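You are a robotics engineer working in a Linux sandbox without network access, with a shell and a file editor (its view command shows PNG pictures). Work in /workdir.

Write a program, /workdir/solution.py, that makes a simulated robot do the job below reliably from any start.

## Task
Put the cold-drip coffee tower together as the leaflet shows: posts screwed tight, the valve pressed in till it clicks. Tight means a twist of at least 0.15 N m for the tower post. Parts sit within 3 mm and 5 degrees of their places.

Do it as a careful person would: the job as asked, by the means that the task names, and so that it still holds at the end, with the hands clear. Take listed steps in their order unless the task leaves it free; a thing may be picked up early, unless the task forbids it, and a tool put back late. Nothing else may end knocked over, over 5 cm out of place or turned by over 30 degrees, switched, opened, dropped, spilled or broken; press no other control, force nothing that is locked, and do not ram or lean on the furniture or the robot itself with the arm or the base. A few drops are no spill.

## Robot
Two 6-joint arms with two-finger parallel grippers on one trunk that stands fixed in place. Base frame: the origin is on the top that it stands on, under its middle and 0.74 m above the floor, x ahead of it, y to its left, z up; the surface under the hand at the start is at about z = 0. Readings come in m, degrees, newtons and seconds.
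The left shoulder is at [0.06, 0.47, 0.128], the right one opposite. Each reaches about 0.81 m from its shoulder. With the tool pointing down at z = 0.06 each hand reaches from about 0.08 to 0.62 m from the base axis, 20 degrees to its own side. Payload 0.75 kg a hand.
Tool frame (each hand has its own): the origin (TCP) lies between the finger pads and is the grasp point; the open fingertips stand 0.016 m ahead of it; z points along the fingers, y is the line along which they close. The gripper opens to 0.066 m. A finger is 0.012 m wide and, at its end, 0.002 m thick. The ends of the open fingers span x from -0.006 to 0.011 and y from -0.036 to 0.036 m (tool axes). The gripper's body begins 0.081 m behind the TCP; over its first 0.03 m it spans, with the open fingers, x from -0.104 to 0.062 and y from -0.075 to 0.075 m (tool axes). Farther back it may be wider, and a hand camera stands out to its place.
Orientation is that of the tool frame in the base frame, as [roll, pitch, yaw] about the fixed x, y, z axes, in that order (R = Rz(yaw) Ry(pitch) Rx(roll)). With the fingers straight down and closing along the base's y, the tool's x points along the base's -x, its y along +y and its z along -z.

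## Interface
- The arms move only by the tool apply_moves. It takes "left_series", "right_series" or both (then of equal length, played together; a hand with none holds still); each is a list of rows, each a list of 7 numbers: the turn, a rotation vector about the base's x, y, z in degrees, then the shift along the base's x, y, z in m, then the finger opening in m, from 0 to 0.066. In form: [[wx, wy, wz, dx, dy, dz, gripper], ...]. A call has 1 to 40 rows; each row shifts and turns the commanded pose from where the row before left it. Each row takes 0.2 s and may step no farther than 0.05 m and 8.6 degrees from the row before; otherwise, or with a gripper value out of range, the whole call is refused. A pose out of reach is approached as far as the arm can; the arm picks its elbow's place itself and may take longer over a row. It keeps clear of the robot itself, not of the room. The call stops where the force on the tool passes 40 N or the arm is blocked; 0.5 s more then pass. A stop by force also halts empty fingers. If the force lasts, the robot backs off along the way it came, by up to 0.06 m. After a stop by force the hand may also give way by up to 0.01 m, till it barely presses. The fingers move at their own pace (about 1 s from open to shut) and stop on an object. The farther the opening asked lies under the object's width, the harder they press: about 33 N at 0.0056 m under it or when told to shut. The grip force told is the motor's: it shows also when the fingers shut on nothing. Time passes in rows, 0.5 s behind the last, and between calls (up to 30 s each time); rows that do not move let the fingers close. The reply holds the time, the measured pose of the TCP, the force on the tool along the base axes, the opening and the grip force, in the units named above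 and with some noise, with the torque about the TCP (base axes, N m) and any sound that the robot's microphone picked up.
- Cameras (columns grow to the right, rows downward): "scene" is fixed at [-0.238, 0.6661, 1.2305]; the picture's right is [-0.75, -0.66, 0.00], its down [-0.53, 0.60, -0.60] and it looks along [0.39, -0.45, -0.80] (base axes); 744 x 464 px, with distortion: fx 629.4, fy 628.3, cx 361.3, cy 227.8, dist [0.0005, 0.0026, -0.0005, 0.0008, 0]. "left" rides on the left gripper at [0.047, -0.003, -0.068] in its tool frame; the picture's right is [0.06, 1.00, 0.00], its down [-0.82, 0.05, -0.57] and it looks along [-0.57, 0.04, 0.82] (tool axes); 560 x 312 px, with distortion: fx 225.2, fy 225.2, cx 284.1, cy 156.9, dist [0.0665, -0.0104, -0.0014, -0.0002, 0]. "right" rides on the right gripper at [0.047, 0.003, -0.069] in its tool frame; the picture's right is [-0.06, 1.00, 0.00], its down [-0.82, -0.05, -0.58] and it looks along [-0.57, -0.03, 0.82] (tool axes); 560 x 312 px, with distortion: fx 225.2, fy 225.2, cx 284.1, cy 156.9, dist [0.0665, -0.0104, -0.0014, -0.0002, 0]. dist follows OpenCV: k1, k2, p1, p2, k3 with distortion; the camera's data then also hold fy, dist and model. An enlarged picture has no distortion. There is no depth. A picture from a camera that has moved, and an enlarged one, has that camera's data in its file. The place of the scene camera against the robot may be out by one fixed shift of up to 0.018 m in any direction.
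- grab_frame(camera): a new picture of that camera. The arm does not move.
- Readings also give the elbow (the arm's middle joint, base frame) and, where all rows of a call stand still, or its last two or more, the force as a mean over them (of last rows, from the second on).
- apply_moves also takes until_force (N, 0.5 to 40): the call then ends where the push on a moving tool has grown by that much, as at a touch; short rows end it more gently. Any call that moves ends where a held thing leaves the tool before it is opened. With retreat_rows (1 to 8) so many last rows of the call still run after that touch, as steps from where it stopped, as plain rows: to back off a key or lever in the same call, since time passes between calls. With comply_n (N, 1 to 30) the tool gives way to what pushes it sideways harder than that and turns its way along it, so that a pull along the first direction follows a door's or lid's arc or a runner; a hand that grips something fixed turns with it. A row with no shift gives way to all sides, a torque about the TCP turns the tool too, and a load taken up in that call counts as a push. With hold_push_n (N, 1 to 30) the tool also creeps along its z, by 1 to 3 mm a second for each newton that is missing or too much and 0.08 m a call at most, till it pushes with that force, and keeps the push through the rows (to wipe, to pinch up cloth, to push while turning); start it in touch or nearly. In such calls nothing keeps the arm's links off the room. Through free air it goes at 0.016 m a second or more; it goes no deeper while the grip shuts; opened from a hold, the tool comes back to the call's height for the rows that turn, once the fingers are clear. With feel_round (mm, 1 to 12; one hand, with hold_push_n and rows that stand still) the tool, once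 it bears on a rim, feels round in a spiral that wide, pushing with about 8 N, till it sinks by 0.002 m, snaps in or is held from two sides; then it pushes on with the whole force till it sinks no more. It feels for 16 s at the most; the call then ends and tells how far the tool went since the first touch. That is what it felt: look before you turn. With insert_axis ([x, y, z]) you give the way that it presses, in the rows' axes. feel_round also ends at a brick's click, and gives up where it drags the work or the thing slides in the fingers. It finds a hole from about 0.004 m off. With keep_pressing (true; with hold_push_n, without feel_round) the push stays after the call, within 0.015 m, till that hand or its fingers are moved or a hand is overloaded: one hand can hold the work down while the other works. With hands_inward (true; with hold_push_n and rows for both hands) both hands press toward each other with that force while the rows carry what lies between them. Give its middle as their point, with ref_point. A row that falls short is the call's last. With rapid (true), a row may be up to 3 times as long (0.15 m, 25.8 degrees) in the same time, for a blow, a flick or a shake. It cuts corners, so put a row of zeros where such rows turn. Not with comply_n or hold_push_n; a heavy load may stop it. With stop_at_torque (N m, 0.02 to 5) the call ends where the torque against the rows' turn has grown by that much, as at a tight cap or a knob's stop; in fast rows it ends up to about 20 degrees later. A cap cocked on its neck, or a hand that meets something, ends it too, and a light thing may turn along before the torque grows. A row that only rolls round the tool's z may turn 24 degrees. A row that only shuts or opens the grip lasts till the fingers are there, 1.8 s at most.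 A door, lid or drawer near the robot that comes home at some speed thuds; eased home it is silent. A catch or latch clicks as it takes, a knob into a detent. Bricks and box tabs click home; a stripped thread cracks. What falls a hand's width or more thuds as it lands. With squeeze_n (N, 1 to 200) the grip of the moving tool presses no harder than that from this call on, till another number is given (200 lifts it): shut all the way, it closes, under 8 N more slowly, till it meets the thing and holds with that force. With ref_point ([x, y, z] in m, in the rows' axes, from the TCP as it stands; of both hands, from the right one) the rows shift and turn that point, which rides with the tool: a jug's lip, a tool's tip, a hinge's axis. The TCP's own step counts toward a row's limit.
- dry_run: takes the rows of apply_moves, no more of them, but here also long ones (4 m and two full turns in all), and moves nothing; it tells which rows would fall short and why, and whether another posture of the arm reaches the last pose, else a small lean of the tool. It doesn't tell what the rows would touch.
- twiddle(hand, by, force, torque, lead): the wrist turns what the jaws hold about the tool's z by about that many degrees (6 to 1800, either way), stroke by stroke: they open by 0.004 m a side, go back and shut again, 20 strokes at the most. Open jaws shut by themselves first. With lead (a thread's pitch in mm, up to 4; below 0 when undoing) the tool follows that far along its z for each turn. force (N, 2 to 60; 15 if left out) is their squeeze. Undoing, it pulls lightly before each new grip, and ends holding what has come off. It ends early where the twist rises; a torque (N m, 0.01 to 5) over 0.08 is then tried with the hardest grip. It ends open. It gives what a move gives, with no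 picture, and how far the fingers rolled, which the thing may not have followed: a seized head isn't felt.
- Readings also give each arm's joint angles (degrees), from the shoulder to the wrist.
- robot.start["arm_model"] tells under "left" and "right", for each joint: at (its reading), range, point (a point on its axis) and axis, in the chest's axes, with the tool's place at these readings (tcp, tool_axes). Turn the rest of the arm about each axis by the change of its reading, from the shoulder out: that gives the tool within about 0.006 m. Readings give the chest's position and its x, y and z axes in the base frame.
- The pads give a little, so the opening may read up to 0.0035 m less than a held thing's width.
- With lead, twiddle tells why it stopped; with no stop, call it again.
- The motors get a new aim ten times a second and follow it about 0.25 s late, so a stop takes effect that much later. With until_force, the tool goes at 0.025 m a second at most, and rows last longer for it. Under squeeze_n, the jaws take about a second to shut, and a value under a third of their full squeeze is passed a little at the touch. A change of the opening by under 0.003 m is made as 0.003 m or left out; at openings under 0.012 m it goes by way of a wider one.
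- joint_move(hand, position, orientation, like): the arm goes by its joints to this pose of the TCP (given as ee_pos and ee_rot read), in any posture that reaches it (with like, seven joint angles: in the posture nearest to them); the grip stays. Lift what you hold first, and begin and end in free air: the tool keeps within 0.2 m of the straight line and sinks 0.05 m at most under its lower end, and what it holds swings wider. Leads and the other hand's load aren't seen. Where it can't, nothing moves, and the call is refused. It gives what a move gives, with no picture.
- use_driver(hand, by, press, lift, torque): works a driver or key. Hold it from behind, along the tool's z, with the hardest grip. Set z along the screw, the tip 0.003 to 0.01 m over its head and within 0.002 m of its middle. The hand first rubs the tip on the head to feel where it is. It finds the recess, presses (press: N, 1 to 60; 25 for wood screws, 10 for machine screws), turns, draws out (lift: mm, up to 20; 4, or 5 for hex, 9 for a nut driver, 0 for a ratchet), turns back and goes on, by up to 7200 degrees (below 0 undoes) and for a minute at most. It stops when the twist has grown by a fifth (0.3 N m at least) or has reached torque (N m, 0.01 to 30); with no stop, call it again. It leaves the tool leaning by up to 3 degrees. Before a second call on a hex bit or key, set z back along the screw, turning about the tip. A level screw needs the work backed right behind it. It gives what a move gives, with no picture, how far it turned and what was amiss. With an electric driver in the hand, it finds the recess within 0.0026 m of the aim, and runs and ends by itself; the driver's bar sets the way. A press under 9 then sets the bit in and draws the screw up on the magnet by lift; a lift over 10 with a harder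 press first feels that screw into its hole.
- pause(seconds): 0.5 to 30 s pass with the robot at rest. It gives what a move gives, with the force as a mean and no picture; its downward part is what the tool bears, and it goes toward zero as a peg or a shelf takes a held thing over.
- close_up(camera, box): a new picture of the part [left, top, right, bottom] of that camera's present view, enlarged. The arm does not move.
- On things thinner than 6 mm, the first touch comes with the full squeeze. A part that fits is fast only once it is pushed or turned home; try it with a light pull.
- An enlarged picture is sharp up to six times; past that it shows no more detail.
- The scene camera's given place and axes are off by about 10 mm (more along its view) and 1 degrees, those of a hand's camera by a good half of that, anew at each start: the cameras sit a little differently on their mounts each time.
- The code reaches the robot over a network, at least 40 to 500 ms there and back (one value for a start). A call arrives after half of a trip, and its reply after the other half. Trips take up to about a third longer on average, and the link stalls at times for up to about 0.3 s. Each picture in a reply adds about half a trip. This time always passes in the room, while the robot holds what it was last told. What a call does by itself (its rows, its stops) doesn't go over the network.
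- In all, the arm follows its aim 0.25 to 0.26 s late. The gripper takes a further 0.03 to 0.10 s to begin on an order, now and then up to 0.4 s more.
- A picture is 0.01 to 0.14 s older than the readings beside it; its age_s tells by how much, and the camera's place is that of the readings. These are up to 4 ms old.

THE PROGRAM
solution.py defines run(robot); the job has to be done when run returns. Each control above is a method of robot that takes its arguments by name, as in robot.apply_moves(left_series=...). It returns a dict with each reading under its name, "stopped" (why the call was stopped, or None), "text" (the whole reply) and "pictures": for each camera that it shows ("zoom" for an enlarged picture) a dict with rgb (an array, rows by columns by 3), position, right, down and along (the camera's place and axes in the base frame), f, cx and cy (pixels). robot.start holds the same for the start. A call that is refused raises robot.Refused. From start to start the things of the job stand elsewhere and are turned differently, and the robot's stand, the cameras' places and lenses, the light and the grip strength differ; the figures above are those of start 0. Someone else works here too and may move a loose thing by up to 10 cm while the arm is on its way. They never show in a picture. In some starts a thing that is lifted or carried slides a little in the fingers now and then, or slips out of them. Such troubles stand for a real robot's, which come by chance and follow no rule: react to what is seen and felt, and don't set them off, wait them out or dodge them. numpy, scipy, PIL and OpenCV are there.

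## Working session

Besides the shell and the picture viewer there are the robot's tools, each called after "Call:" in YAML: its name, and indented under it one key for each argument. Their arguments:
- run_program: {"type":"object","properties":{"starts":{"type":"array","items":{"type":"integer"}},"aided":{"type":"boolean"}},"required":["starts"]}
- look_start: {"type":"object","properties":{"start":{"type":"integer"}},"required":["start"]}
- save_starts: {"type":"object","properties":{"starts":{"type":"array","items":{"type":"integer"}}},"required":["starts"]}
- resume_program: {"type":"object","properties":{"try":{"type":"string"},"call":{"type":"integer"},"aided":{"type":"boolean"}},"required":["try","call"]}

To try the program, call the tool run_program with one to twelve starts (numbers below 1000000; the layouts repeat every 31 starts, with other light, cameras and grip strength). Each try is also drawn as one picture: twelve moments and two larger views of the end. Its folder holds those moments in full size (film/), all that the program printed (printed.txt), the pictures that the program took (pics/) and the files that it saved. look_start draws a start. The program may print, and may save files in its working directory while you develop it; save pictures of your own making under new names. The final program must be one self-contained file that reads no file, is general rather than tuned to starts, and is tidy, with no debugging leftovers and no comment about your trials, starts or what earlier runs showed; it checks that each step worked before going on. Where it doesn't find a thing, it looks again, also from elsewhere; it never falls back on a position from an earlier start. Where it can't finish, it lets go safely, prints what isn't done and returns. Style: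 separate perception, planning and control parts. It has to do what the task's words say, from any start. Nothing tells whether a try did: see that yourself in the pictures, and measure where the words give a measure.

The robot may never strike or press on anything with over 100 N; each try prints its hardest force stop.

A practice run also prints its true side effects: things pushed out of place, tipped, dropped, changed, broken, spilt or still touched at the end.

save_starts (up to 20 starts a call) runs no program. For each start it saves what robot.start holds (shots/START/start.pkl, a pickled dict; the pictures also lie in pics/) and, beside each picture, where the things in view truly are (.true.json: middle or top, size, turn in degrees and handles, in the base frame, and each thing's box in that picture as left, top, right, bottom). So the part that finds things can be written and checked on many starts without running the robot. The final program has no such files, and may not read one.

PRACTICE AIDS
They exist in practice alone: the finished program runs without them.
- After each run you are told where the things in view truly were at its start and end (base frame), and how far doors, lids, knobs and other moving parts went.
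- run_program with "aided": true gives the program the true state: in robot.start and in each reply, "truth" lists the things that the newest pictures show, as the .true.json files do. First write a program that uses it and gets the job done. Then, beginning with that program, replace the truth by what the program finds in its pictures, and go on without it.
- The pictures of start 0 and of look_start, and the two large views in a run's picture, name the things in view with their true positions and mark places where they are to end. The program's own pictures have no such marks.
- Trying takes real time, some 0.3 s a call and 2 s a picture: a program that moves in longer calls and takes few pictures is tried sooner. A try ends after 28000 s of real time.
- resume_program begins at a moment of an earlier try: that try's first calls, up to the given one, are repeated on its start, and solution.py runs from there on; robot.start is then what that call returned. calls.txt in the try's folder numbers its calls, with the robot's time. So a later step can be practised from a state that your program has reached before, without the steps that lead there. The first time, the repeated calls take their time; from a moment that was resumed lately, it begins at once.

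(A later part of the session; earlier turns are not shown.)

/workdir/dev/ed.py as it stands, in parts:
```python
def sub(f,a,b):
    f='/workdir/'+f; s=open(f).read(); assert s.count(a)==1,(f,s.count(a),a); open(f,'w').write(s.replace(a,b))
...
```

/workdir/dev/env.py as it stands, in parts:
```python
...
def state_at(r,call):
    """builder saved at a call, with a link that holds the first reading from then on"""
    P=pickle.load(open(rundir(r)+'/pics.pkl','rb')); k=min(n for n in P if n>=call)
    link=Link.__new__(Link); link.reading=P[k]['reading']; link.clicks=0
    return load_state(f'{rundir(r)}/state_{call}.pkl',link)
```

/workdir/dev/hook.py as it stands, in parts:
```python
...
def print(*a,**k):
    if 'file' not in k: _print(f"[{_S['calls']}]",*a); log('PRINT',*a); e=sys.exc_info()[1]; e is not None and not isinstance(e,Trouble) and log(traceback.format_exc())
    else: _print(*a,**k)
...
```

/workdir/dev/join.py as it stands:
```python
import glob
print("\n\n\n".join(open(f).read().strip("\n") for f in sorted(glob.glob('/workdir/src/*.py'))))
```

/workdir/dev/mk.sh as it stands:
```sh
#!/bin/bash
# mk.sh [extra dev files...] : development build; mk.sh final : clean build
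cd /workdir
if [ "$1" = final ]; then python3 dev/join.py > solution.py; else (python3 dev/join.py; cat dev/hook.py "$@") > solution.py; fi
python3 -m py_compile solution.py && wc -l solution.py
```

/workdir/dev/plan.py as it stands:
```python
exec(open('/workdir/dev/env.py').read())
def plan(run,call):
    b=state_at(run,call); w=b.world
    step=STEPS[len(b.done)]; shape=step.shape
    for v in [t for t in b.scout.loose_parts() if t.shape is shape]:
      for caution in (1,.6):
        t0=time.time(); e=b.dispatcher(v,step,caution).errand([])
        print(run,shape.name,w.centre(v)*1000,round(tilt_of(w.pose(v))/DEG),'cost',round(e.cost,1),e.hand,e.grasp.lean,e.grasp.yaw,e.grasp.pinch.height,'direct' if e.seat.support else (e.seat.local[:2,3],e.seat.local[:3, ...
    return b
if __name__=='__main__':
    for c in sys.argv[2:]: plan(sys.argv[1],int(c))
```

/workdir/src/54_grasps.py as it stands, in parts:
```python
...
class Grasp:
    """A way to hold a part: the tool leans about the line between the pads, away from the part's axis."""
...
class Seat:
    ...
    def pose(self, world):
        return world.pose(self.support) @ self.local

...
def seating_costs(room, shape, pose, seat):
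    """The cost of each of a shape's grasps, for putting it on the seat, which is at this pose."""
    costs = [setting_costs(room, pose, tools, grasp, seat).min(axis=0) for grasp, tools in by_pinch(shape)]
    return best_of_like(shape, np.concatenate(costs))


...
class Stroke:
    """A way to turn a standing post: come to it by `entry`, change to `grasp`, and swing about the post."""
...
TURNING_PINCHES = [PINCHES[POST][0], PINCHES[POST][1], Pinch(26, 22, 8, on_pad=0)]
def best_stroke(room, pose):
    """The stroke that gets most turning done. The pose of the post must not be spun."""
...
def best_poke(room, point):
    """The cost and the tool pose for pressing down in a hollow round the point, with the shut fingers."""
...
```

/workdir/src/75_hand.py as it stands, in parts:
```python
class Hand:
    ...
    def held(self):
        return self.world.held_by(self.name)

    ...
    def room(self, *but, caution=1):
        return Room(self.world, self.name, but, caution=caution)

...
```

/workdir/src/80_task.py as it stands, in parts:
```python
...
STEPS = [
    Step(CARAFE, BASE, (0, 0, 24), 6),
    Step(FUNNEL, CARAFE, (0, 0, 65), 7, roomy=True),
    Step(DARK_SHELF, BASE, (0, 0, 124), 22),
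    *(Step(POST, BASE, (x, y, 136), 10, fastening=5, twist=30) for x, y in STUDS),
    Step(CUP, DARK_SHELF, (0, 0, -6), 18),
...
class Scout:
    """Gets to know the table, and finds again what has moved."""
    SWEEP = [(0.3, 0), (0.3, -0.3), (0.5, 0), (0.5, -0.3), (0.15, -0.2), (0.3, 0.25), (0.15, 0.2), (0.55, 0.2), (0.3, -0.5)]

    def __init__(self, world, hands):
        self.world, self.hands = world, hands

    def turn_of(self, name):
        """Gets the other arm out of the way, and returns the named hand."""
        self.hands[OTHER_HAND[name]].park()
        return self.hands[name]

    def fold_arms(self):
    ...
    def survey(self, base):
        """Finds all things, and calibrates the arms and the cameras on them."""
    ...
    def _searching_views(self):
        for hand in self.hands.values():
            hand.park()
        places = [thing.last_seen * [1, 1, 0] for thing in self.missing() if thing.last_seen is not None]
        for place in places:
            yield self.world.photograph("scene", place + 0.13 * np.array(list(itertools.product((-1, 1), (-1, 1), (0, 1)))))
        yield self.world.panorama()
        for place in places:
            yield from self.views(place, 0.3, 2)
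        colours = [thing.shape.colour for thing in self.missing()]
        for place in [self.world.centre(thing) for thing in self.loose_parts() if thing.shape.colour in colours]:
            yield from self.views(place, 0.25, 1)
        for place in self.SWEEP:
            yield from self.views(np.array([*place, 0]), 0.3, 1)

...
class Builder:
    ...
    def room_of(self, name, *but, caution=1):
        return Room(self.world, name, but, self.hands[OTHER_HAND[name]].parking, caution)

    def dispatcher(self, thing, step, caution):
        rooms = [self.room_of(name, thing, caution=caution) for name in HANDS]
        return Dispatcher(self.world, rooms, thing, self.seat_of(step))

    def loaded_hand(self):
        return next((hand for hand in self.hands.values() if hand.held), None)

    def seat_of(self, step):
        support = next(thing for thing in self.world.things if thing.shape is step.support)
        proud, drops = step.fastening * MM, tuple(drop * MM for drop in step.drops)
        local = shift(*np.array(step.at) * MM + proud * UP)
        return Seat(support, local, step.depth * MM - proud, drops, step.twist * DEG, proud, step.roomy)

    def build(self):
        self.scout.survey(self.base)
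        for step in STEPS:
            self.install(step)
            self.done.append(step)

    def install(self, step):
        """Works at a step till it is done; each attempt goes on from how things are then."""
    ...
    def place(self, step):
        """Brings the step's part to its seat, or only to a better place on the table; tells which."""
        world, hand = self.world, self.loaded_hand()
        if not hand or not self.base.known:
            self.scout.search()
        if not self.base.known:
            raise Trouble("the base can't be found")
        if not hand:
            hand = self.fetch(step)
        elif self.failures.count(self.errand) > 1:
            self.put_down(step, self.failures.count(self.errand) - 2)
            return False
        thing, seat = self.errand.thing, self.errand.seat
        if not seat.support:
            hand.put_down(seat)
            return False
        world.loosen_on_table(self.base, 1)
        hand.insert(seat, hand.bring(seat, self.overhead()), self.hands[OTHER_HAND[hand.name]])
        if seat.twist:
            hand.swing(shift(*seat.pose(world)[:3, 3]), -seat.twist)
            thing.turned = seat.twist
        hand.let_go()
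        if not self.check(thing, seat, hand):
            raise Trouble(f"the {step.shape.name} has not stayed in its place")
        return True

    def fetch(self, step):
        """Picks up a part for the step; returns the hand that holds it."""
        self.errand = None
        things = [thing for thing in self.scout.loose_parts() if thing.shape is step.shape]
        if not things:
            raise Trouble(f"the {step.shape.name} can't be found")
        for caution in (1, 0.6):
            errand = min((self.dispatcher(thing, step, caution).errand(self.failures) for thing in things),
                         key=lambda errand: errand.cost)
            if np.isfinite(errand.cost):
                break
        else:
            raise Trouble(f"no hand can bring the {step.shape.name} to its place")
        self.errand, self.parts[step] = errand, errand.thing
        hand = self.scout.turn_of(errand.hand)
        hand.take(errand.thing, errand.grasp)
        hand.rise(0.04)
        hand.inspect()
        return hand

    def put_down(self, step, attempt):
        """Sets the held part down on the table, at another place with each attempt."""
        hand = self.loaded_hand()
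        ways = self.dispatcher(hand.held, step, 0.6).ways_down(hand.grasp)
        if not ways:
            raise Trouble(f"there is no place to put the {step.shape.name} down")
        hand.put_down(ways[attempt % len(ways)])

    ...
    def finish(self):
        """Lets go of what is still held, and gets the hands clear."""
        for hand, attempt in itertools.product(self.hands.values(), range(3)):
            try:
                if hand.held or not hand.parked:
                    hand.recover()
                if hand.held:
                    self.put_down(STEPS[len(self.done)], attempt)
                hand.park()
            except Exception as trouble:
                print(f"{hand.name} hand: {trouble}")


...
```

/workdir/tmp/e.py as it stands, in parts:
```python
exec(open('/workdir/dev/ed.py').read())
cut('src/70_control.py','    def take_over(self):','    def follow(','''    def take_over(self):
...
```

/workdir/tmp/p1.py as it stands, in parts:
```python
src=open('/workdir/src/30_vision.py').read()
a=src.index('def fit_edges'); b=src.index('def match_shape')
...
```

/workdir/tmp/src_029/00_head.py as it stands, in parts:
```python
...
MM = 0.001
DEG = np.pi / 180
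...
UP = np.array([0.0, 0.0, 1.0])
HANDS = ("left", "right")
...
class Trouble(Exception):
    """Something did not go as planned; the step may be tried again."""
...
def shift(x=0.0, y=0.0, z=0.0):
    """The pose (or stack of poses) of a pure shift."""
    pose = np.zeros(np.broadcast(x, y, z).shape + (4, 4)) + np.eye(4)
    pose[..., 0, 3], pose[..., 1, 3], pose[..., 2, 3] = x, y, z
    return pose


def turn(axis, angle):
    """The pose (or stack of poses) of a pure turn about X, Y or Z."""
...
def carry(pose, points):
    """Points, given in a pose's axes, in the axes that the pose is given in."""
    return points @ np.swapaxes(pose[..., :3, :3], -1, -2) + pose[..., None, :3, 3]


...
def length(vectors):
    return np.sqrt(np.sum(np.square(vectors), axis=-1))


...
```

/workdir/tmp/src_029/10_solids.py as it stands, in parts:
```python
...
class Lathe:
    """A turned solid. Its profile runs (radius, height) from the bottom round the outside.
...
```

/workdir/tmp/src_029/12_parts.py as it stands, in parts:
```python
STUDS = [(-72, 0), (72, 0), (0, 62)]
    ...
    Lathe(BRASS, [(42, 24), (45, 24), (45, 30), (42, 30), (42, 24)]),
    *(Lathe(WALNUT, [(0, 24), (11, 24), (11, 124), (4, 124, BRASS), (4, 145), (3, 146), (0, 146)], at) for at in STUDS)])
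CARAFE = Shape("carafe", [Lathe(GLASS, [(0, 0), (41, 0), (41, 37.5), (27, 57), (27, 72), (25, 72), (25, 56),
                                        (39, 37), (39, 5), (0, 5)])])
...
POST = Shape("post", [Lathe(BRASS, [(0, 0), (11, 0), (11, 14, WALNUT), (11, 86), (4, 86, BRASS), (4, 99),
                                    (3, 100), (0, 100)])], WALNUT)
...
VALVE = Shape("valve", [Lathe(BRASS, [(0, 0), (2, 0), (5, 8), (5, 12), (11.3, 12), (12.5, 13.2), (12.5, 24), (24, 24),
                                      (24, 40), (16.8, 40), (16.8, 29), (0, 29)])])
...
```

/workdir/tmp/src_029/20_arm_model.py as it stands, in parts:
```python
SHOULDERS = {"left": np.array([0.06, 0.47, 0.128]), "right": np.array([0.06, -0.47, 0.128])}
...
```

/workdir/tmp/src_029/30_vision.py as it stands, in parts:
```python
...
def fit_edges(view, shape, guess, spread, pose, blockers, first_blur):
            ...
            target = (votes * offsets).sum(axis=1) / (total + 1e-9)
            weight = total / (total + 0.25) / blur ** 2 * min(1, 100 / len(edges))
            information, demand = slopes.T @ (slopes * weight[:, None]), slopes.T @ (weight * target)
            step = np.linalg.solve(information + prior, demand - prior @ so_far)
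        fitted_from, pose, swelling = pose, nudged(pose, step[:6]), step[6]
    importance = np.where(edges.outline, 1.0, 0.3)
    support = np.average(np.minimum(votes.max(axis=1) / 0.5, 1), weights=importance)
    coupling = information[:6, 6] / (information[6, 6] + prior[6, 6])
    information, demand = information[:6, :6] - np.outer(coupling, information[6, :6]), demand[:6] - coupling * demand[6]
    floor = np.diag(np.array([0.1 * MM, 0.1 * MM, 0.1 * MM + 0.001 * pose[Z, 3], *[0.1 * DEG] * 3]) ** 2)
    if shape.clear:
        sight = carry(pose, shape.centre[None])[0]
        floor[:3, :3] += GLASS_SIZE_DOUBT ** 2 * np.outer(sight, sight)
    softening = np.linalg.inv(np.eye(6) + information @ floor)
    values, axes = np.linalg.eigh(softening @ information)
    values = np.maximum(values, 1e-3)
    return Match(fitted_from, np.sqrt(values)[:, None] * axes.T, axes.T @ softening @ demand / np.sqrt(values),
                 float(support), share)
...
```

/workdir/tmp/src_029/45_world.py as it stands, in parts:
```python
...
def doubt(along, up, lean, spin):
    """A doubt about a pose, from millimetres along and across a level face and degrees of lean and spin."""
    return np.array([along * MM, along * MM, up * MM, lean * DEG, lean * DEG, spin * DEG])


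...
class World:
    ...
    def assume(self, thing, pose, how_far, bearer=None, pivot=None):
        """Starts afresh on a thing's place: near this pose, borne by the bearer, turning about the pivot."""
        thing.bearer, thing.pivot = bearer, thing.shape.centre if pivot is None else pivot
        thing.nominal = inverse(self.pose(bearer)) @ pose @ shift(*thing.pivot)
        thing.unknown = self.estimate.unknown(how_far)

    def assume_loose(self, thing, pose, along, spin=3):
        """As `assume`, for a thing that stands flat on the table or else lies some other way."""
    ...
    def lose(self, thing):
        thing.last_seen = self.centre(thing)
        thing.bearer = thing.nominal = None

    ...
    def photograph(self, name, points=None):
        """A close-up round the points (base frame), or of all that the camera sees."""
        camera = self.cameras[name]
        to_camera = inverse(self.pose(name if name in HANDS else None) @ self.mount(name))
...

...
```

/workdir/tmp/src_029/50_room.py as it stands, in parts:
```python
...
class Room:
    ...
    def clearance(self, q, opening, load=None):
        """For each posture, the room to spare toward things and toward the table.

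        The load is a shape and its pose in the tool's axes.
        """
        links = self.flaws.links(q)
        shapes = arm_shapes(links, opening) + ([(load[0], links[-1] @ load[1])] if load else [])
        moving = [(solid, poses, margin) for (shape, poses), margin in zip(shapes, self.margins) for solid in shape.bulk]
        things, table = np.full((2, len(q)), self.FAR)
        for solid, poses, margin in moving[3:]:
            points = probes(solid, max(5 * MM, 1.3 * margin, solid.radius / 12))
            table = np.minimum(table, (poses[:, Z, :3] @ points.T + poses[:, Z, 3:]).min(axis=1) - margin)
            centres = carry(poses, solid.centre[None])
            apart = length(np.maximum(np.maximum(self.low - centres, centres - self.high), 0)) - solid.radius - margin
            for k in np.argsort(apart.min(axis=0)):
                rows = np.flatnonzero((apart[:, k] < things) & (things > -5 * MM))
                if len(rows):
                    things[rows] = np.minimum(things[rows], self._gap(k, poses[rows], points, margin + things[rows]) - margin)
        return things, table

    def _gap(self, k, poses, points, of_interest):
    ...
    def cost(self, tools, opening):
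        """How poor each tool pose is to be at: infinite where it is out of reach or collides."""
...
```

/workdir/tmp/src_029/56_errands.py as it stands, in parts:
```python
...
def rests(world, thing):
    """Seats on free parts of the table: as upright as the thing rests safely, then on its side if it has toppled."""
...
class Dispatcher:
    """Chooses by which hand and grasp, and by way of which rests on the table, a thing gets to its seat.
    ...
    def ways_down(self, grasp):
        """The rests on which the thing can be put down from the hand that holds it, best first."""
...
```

```bash
cd /workdir && ls runs/029_start34 | grep state | sort -t_ -k2 -n | tr '\n' ' ' && cat > dev/t14.py <<'E'
exec(open('/workdir/dev/env.py').read())
call=int(sorted(glob.glob('/workdir/runs/029_start34/state_*'),key=lambda p:int(p.split('_')[-1][:-4]))[0].split('_')[-1][:-4])
for arg in sys.argv[1:]:
    x,y,yaw=[float(v) for v in arg.split(',')]
    b=state_at('029_start34',call); w=b.world
    for t in w.things[1:]:
        if t.known: w.lose(t)
    w.assume_loose(b.base,shift(x,y)@turn(Z,yaw*DEG),1); out=[]
    for step in STEPS:
        seat=b.seat_of(step); t=next(t for t in w.things if t.shape is step.shape and not t.known)
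        c=[min(seating_costs(b.room_of(h,caution=k),t.shape,seat.pose(w),seat).min() for h in HANDS) for k in (1,.6)]
        s=f'{t.shape.name[:4]} {c[0]:.1f}/{c[1]:.1f}'
        w.assume(t,seat.pose(w),doubt(.3,.3,.3,.3),seat.support)
        if t.shape is POST:
            k=min((best_stroke(b.room_of(h),shift(*w.pose(t)[:3,3])) for h in HANDS),key=lambda k:k.cost); s+=f'(turn {k.cost:.1f} l{k.grasp.lean} sw{k.sweep/DEG:.0f})'
        if t.shape is VALVE:
            s+='(poke %.1f)'%min(best_poke(b.room_of(h),carry(w.pose(t),29*MM*UP[None])[0])[0] for h in HANDS)
        w.assume(t,shift(z=-seat.proud)@seat.pose(w),doubt(.3,.3,.3,.3),seat.support); out.append(s)
    print(arg,'d=%.3f'%min(length((SHOULDERS[h]-[x,y,0])[:2]) for h in HANDS),'; '.join(out),flush=True)
E
(python3 dev/t14.py 0.447,-0.024,101 0.46,0,0 0.46,0,45 0.46,0,90 0.46,0,180 0.46,0,-90 > tmp/o1.txt 2>&1 & python3 dev/t14.py 0.475,0,0 0.475,0,90 0.475,0,-90 0.475,0,-135 0.14,0,0 0.14,0,90 > tmp/o2.txt 2>&1; wait); cat tmp/o1.txt tmp/o2.txt
```

```text
state_33.pkl state_67.pkl state_108.pkl state_138.pkl state_175.pkl state_210.pkl state_330.pkl state_359.pkl state_494.pkl state_527.pkl state_636.pkl state_672.pkl state_725.pkl state_760.pkl state_796.pkl state_830.pkl state_867.pkl state_903.pkl 0.447,-0.024,101 d=0.590 cara 1.9/1.1; funn 1.3/1.2; dark 0.1/0.1; post 0.3/0.3(turn 4.0 l15 sw140); post 0.5/0.5(turn 4.3 l25 sw140); post 0.3/0.3(turn 3.9 l15 sw150); cup 1.8/1.0; filt 4.4/3.8; spri 2.0/1.9; pale 0.6/0.6; valv 2.0/1.7(poke 2.0); flas 1.6/1.6; lid 1.7/1.6
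0.46,0,0 d=0.617 cara 1.2/0.9; funn 1.4/1.2; dark 0.3/0.2; post 0.6/0.6(turn 4.6 l25 sw130); post 1.8/1.8(turn 7.8 l55 sw85); post 0.6/0.5(turn 4.5 l25 sw130); cup 1.8/1.5; filt 4.3/3.9; spri 2.1/1.8; pale 1.0/1.0; valv 2.0/1.9(poke 2.3); flas 1.7/1.7; lid 1.8/1.8
0.46,0,45 d=0.617 cara 5.0/1.9; funn 1.4/1.3; dark 0.2/0.1; post 0.3/0.3(turn 3.9 l15 sw145); post 1.1/1.1(turn 5.7 l45 sw110); post 0.4/0.3(turn 4.1 l25 sw150); cup 6.4/3.4; filt 5.9/4.8; spri 1.8/1.6; pale 0.6/0.6; valv 2.0/1.9(poke 2.3); flas 1.7/1.7; lid 1.8/1.8
0.46,0,90 d=0.617 cara 3.8/1.3; funn 1.7/1.5; dark 0.5/0.4; post 0.5/0.5(turn 4.4 l35 sw150); post 0.5/0.5(turn 4.3 l25 sw140); post 0.6/0.6(turn 5.0 l25 sw120); cup 5.7/2.7; filt 8.0/6.6; spri 2.2/2.0; pale 1.1/1.1; valv 2.0/1.9(poke 2.3); flas 1.7/1.7; lid 1.8/1.8
0.46,0,180 d=0.617 cara 1.1/0.8; funn 1.3/1.1; dark 0.3/0.2; post 1.8/1.8(turn 7.8 l55 sw90); post 0.6/0.6(turn 4.6 l25 sw130); post 0.6/0.5(turn 4.7 l35 sw130); cup 1.8/1.5; filt 4.1/3.8; spri 2.0/1.8; pale 1.0/1.0; valv 2.0/1.9(poke 2.3); flas 1.7/1.7; lid 1.8/1.8
0.46,0,-90 d=0.617 cara 1.2/0.8; funn 1.3/1.1; dark 0.5/0.4; post 0.5/0.5(turn 4.3 l25 sw140); post 0.5/0.5(turn 4.4 l35 sw150); post inf/inf(turn inf l0 sw0); cup 2.1/1.5; filt 4.4/3.9; spri 2.1/2.0; pale 1.1/1.1; valv 2.0/1.9(poke 2.3); flas 1.7/1.7; lid 1.8/1.8
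0.475,0,0 d=0.627 cara 1.2/1.0; funn 1.7/1.5; dark 0.4/0.3; post 0.7/0.6(turn 5.0 l45 sw135); post 2.1/1.8(turn 8.1 l55 sw80); post 0.6/0.6(turn 5.0 l45 sw135); cup 1.8/1.5; filt 4.6/4.2; spri 2.2/2.0; pale 1.0/1.0; valv 2.2/2.0(poke 2.3); flas 1.8/1.7; lid 2.4/2.3
0.475,0,90 d=0.627 cara 3.8/1.3; funn 1.8/1.6; dark 0.6/0.6; post 0.6/0.6(turn 4.8 l35 sw140); post 0.6/0.6(turn 4.7 l35 sw140); post 0.7/0.7(turn 5.1 l35 sw120); cup 7.0/2.9; filt 8.7/6.9; spri 2.5/2.1; pale 1.2/1.1; valv 2.2/2.0(poke 2.3); flas 1.8/1.7; lid 2.4/2.3
0.475,0,-90 d=0.627 cara 1.5/1.0; funn 1.7/1.4; dark 0.7/0.7; post 0.6/0.6(turn 4.7 l35 sw140); post 0.6/0.6(turn 4.8 l35 sw140); post inf/inf(turn inf l0 sw0); cup 2.1/1.8; filt 4.4/4.2; spri 2.2/2.1; pale 1.2/1.1; valv 2.2/2.0(poke 2.3); flas 1.8/1.7; lid 2.4/2.3
0.475,0,-135 d=0.627 cara 1.2/1.0; funn 1.6/1.3; dark 0.4/0.4; post 1.2/1.1(turn 6.2 l45 sw110); post 0.4/0.3(turn 4.1 l25 sw150); post 1.6/1.5(turn 8.0 l45 sw70); cup 3.0/1.0; filt 4.2/4.1; spri 2.2/1.7; pale 0.8/0.7; valv 2.2/2.0(poke 2.3); flas 1.8/1.7; lid 2.4/2.3
0.14,0,0 d=0.477 cara 0.2/0.1; funn 0.9/0.8; dark 0.0/0.0; post 0.0/0.0(turn 2.2 l0 sw235); post 0.1/0.0(turn 1.8 l0 sw325); post 0.0/0.0(turn 1.8 l0 sw325); cup 0.1/0.1; filt 1.3/1.2; spri 0.9/0.7; pale 0.0/0.0; valv 0.8/0.7(poke 1.3); flas 0.3/0.3; lid 0.6/0.5
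0.14,0,90 d=0.477 cara 0.2/0.1; funn 0.9/0.8; dark 0.0/0.0; post 0.0/0.0(turn 1.8 l0 sw325); post 0.0/0.0(turn 1.8 l0 sw325); post 0.0/0.0(turn 1.7 l0 sw325); cup 0.1/0.1; filt 1.3/1.2; spri 0.9/0.7; pale 0.0/0.0; valv 0.8/0.7(poke 1.3); flas 0.3/0.3; lid 0.6/0.5
```

```bash
cd /workdir && python3 - <<'E'
exec(open('dev/ed.py').read())
f='src/80_task.py'
sub(f,'''    def dispatcher(self, thing, step, caution):
        rooms = [self.room_of(name, thing, caution=caution) for name in HANDS]
        return Dispatcher(self.world, rooms, thing, self.seat_of(step))
''','''    def dispatcher(self, thing, seat, caution):
        return Dispatcher(self.world, [self.room_of(name, thing, caution=caution) for name in HANDS], thing, seat)
''')
sub(f,'''    def build(self):
        self.scout.survey(self.base)
        for step in STEPS:
            self.install(step)
            self.done.append(step)
''','''    def remoteness(self, step):
        place = self.seat_of(step).pose(self.world)[:3, 3]
        return min(length(place - SHOULDERS[name]) for name in HANDS)

    def build(self):
        """Follows the leaflet; of the posts, the farthest goes first, while none stands in its way."""
        self.scout.survey(self.base)
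        for _, alike in itertools.groupby(STEPS, lambda step: step.shape):
            for step in sorted(alike, key=self.remoteness, reverse=True):
                self.install(step)
                self.done.append(step)
''')
sub(f,'''            self.put_down(step, self.failures.count(self.errand) - 2)
''','''            self.put_down(hand, self.seat_of(step), self.failures.count(self.errand) - 2)
''')
sub(f,'''            errand = min((self.dispatcher(thing, step, caution).errand(self.failures) for thing in things),
                         key=lambda errand: errand.cost)
''','''            errands = [self.dispatcher(thing, self.seat_of(step), caution).errand(self.failures) for thing in things]
            errand = min(errands, key=lambda errand: errand.cost)
''')
sub(f,'''    def put_down(self, step, attempt):
        """Sets the held part down on the table, at another place with each attempt."""
        hand = self.loaded_hand()
        ways = self.dispatcher(hand.held, step, 0.6).ways_down(hand.grasp)
        if not ways:
            raise Trouble(f"there is no place to put the {step.shape.name} down")
''','''    def put_down(self, hand, bound_for, attempt):
        """Sets the held part down on the table, at another place with each attempt."""
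        ways = self.dispatcher(hand.held, bound_for, 0.6).ways_down(hand.grasp)
        if not ways:
            raise Trouble(f"there is no place to put the {hand.held.shape.name} down")
''')
sub(f,'''                    self.put_down(STEPS[len(self.done)], attempt)
''','''                    self.put_down(hand, next(rests(self.world, hand.held)), attempt)
''')
sub(f,'''    SWEEP = [(0.3, 0), (0.3, -0.3), (0.5, 0), (0.5, -0.3), (0.15, -0.2), (0.3, 0.25), (0.15, 0.2), (0.55, 0.2), (0.3, -0.5)]
''','''    SWEEP = [(0.3, 0), (0.3, -0.3), (0.5, 0), (0.5, -0.3), (0.15, -0.2), (0.3, 0.25), (0.15, 0.2), (0.55, 0.2),
             (0.3, -0.5)]
''')
sub(f,'''        for place in places:
            yield self.world.photograph("scene", place + 0.13 * np.array(list(itertools.product((-1, 1), (-1, 1), (0, 1)))))
''','''        around = 0.13 * np.array(list(itertools.product((-1, 1), (-1, 1), (0, 1))))
        for place in places:
            yield self.world.photograph("scene", place + around)
''')
sub('src/12_parts.py','''    *(Lathe(WALNUT, [(0, 24), (11, 24), (11, 124), (4, 124, BRASS), (4, 145), (3, 146), (0, 146)], at) for at in STUDS)])''','''    *(Lathe(WALNUT, [(0, 24), (11, 24), (11, 124), (4, 124, BRASS), (4, 145), (3, 146), (0, 146)], at)
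      for at in STUDS)])''')
sub('src/30_vision.py','''    information, demand = information[:6, :6] - np.outer(coupling, information[6, :6]), demand[:6] - coupling * demand[6]
''','''    information = information[:6, :6] - np.outer(coupling, information[6, :6])
    demand = demand[:6] - coupling * demand[6]
''')
sub('src/50_room.py','''        moving = [(solid, poses, margin) for (shape, poses), margin in zip(shapes, self.margins) for solid in shape.bulk]
''','''        moving = [(solid, poses, margin)
                  for (shape, poses), margin in zip(shapes, self.margins) for solid in shape.bulk]
''')
sub('src/50_room.py','''                    things[rows] = np.minimum(things[rows], self._gap(k, poses[rows], points, margin + things[rows]) - margin)
''','''                    gaps = self._gap(k, poses[rows], points, margin + things[rows])
                    things[rows] = np.minimum(things[rows], gaps - margin)
''')
sub('dev/t14.py','''    for step in STEPS:
''','''    for step in (s for _,g in itertools.groupby(STEPS,lambda s:s.shape) for s in sorted(g,key=b.remoteness,reverse=True)):
''')
sub('dev/t14.py',"out.append(s)","out+=[s]*(t.shape is POST or not np.isfinite(c[0]))")
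E
grep -n "dispatcher" dev/plan.py dev/t10.py dev/hook.py
(python3 dev/t14.py 0.447,-0.024,101 0.46,0,0 0.46,0,45 0.46,0,90 0.46,0,180 0.46,0,-90 0.46,0,-60 0.3,0,30 > tmp/o1.txt 2>&1 & python3 dev/t14.py 0.475,0,0 0.475,0,90 0.475,0,-90 0.475,0,-135 0.14,0,0 0.14,0,90 0.4,0.05,-90 0.38,-0.05,170 > tmp/o2.txt 2>&1; wait); cat tmp/o1.txt tmp/o2.txt
```

```text
dev/plan.py:7:        t0=time.time(); e=b.dispatcher(v,step,caution).errand([])
0.447,-0.024,101 d=0.590 post 0.5/0.5(turn 4.3 l25 sw140); post 0.3/0.3(turn 4.0 l15 sw140); post 0.3/0.3(turn 3.9 l15 sw150)
0.46,0,0 d=0.617 post 1.8/1.8(turn 7.8 l55 sw90); post 0.6/0.6(turn 4.6 l25 sw130); post 0.6/0.5(turn 4.5 l25 sw130)
0.46,0,45 d=0.617 post 1.1/1.1(turn 5.7 l45 sw110); post 0.4/0.3(turn 4.1 l25 sw150); post 0.3/0.3(turn 3.9 l15 sw145)
0.46,0,90 d=0.617 post 0.6/0.6(turn 4.8 l35 sw140); post 0.5/0.5(turn 4.4 l35 sw140); post 0.5/0.5(turn 4.3 l25 sw140)
0.46,0,180 d=0.617 post 1.8/1.8(turn 7.8 l55 sw90); post 0.6/0.6(turn 4.6 l25 sw130); post 0.6/0.5(turn 4.7 l35 sw130)
0.46,0,-90 d=0.617 post 1.8/1.8(turn 7.2 l55 sw90); post 0.5/0.5(turn 4.3 l25 sw140); post 0.5/0.5(turn 4.4 l35 sw150)
0.46,0,-60 d=0.617 post 1.2/1.2(turn 6.6 l45 sw100); post 0.8/0.8(turn 5.3 l35 sw120); post 0.3/0.3(turn 3.9 l15 sw150)
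0.3,0,30 d=0.528 post 0.2/0.1(turn 2.0 l0 sw325); post 0.0/0.0(turn 1.8 l0 sw325); post 0.0/0.0(turn 1.8 l0 sw325)
0.475,0,0 d=0.627 post 2.1/1.8(turn 8.0 l55 sw85); post 0.6/0.6(turn 5.0 l45 sw135); post 0.7/0.6(turn 5.0 l35 sw130)
0.475,0,90 d=0.627 post 0.7/0.7(turn 5.0 l35 sw130); post 0.6/0.6(turn 4.9 l35 sw130); post 0.6/0.6(turn 4.7 l35 sw130)
0.475,0,-90 d=0.627 post 1.8/1.8(turn 7.8 l55 sw90); post 0.6/0.6(turn 4.7 l35 sw140); post 0.6/0.6(turn 4.8 l35 sw140)
0.475,0,-135 d=0.627 post 1.2/1.1(turn 6.2 l45 sw110); post 1.2/1.2(turn 6.4 l45 sw105); post 0.4/0.3(turn 4.1 l25 sw150)
0.14,0,0 d=0.477 post 0.1/0.0(turn 1.8 l0 sw325); post 0.0/0.0(turn 2.2 l0 sw235); post 0.0/0.0(turn 1.8 l0 sw325)
0.14,0,90 d=0.477 post 0.0/0.0(turn 1.7 l0 sw325); post 0.0/0.0(turn 1.8 l0 sw325); post 0.0/0.0(turn 1.8 l0 sw325)
0.4,0.05,-90 d=0.540 post 0.6/0.6(turn 5.0 l45 sw135); post 0.4/0.4(turn 4.3 l25 sw140); post 0.0/0.0(turn 1.8 l0 sw325)
0.38,-0.05,170 d=0.528 post 0.5/0.5(turn 4.4 l35 sw150); post 0.1/0.1(turn 1.8 l0 sw325); post 0.0/0.0(turn 1.8 l0 sw325)
```

```bash
cd /workdir && sed -i 's/b.dispatcher(v,step,caution)/b.dispatcher(v,b.seat_of(step),caution)/' dev/plan.py && grep -h "  screw" runs/02[4-9]_*/log.txt | sed 's/.*entry/entry/' | awk '{print $3,$4,$5,$6}' | sort | uniq -c; grep "  screw" runs/02[6-9]_*/log.txt | grep -E "lean (35|45|55)" | cut -c1-130
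```

```text
      5 pinch 26 lean 0
      5 pinch 50 lean 0
      6 pinch 50 lean 15
     12 pinch 50 lean 25
      1 pinch 50 lean 35
      6 pinch 50 lean 45
     95 pinch 74 lean 0
      4 pinch 74 lean 25
      1 pinch 74 lean 35
     17 pinch 74 lean 45
runs/026_start13/log.txt:[177 318s 449]   screw left entry 30 pinch 74 lean 45 back 55 sweep 115
runs/026_start13/log.txt:[571 922s 1087]   screw right entry 30 pinch 74 lean 45 back 50 sweep 105
runs/026_start3/log.txt:[557 960s 1053]   screw left entry 30 pinch 50 lean 45 back 60 sweep 120
runs/028_start43/log.txt:[189 353s 382]   screw left entry 30 pinch 50 lean 45 back 55 sweep 110
runs/028_start44/log.txt:[193 405s 419]   screw left entry 30 pinch 74 lean 45 back 55 sweep 115
runs/028_start44/log.txt:[512 1016s 1041]   screw right entry 30 pinch 74 lean 45 back 50 sweep 105
runs/028_start44/log.txt:[719 1440s 1489]   screw right entry 30 pinch 74 lean 45 back 55 sweep 110
runs/028_start48/log.txt:[176 305s 356]   screw left entry 30 pinch 50 lean 35 back 65 sweep 130
runs/029_start43/log.txt:[217 401s 392]   screw left entry 30 pinch 50 lean 45 back 55 sweep 110
runs/029_start43/log.txt:[538 962s 1001]   screw right entry 20 pinch 74 lean 35 back 65 sweep 130
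runs/029_start44/log.txt:[197 410s 387]   screw left entry 30 pinch 74 lean 45 back 55 sweep 115
runs/029_start44/log.txt:[505 1004s 1028]   screw right entry 30 pinch 74 lean 45 back 55 sweep 110
```

```bash
cd /workdir && cat > dev/x7.py <<'E'
_k=int(os.getcwd().split('start')[-1])
if _k in (65,75):
    _bs=best_stroke
    def best_stroke(room,pose):
        k=_bs(room,pose)
        if not np.isfinite(k.cost): return k
        g=Grasp(TURNING_PINCHES[0],55,k.grasp.yaw); spins=np.arange(-45,46,5)*DEG
        if np.isfinite(room.cost(pose@turn(Z,spins)@g.tool,g.opening)).all(): return Stroke(k.entry,g,45*DEG,90*DEG,k.cost)
        return k
E
dev/mk.sh dev/x7.py
```

```text
3061 solution.py
```

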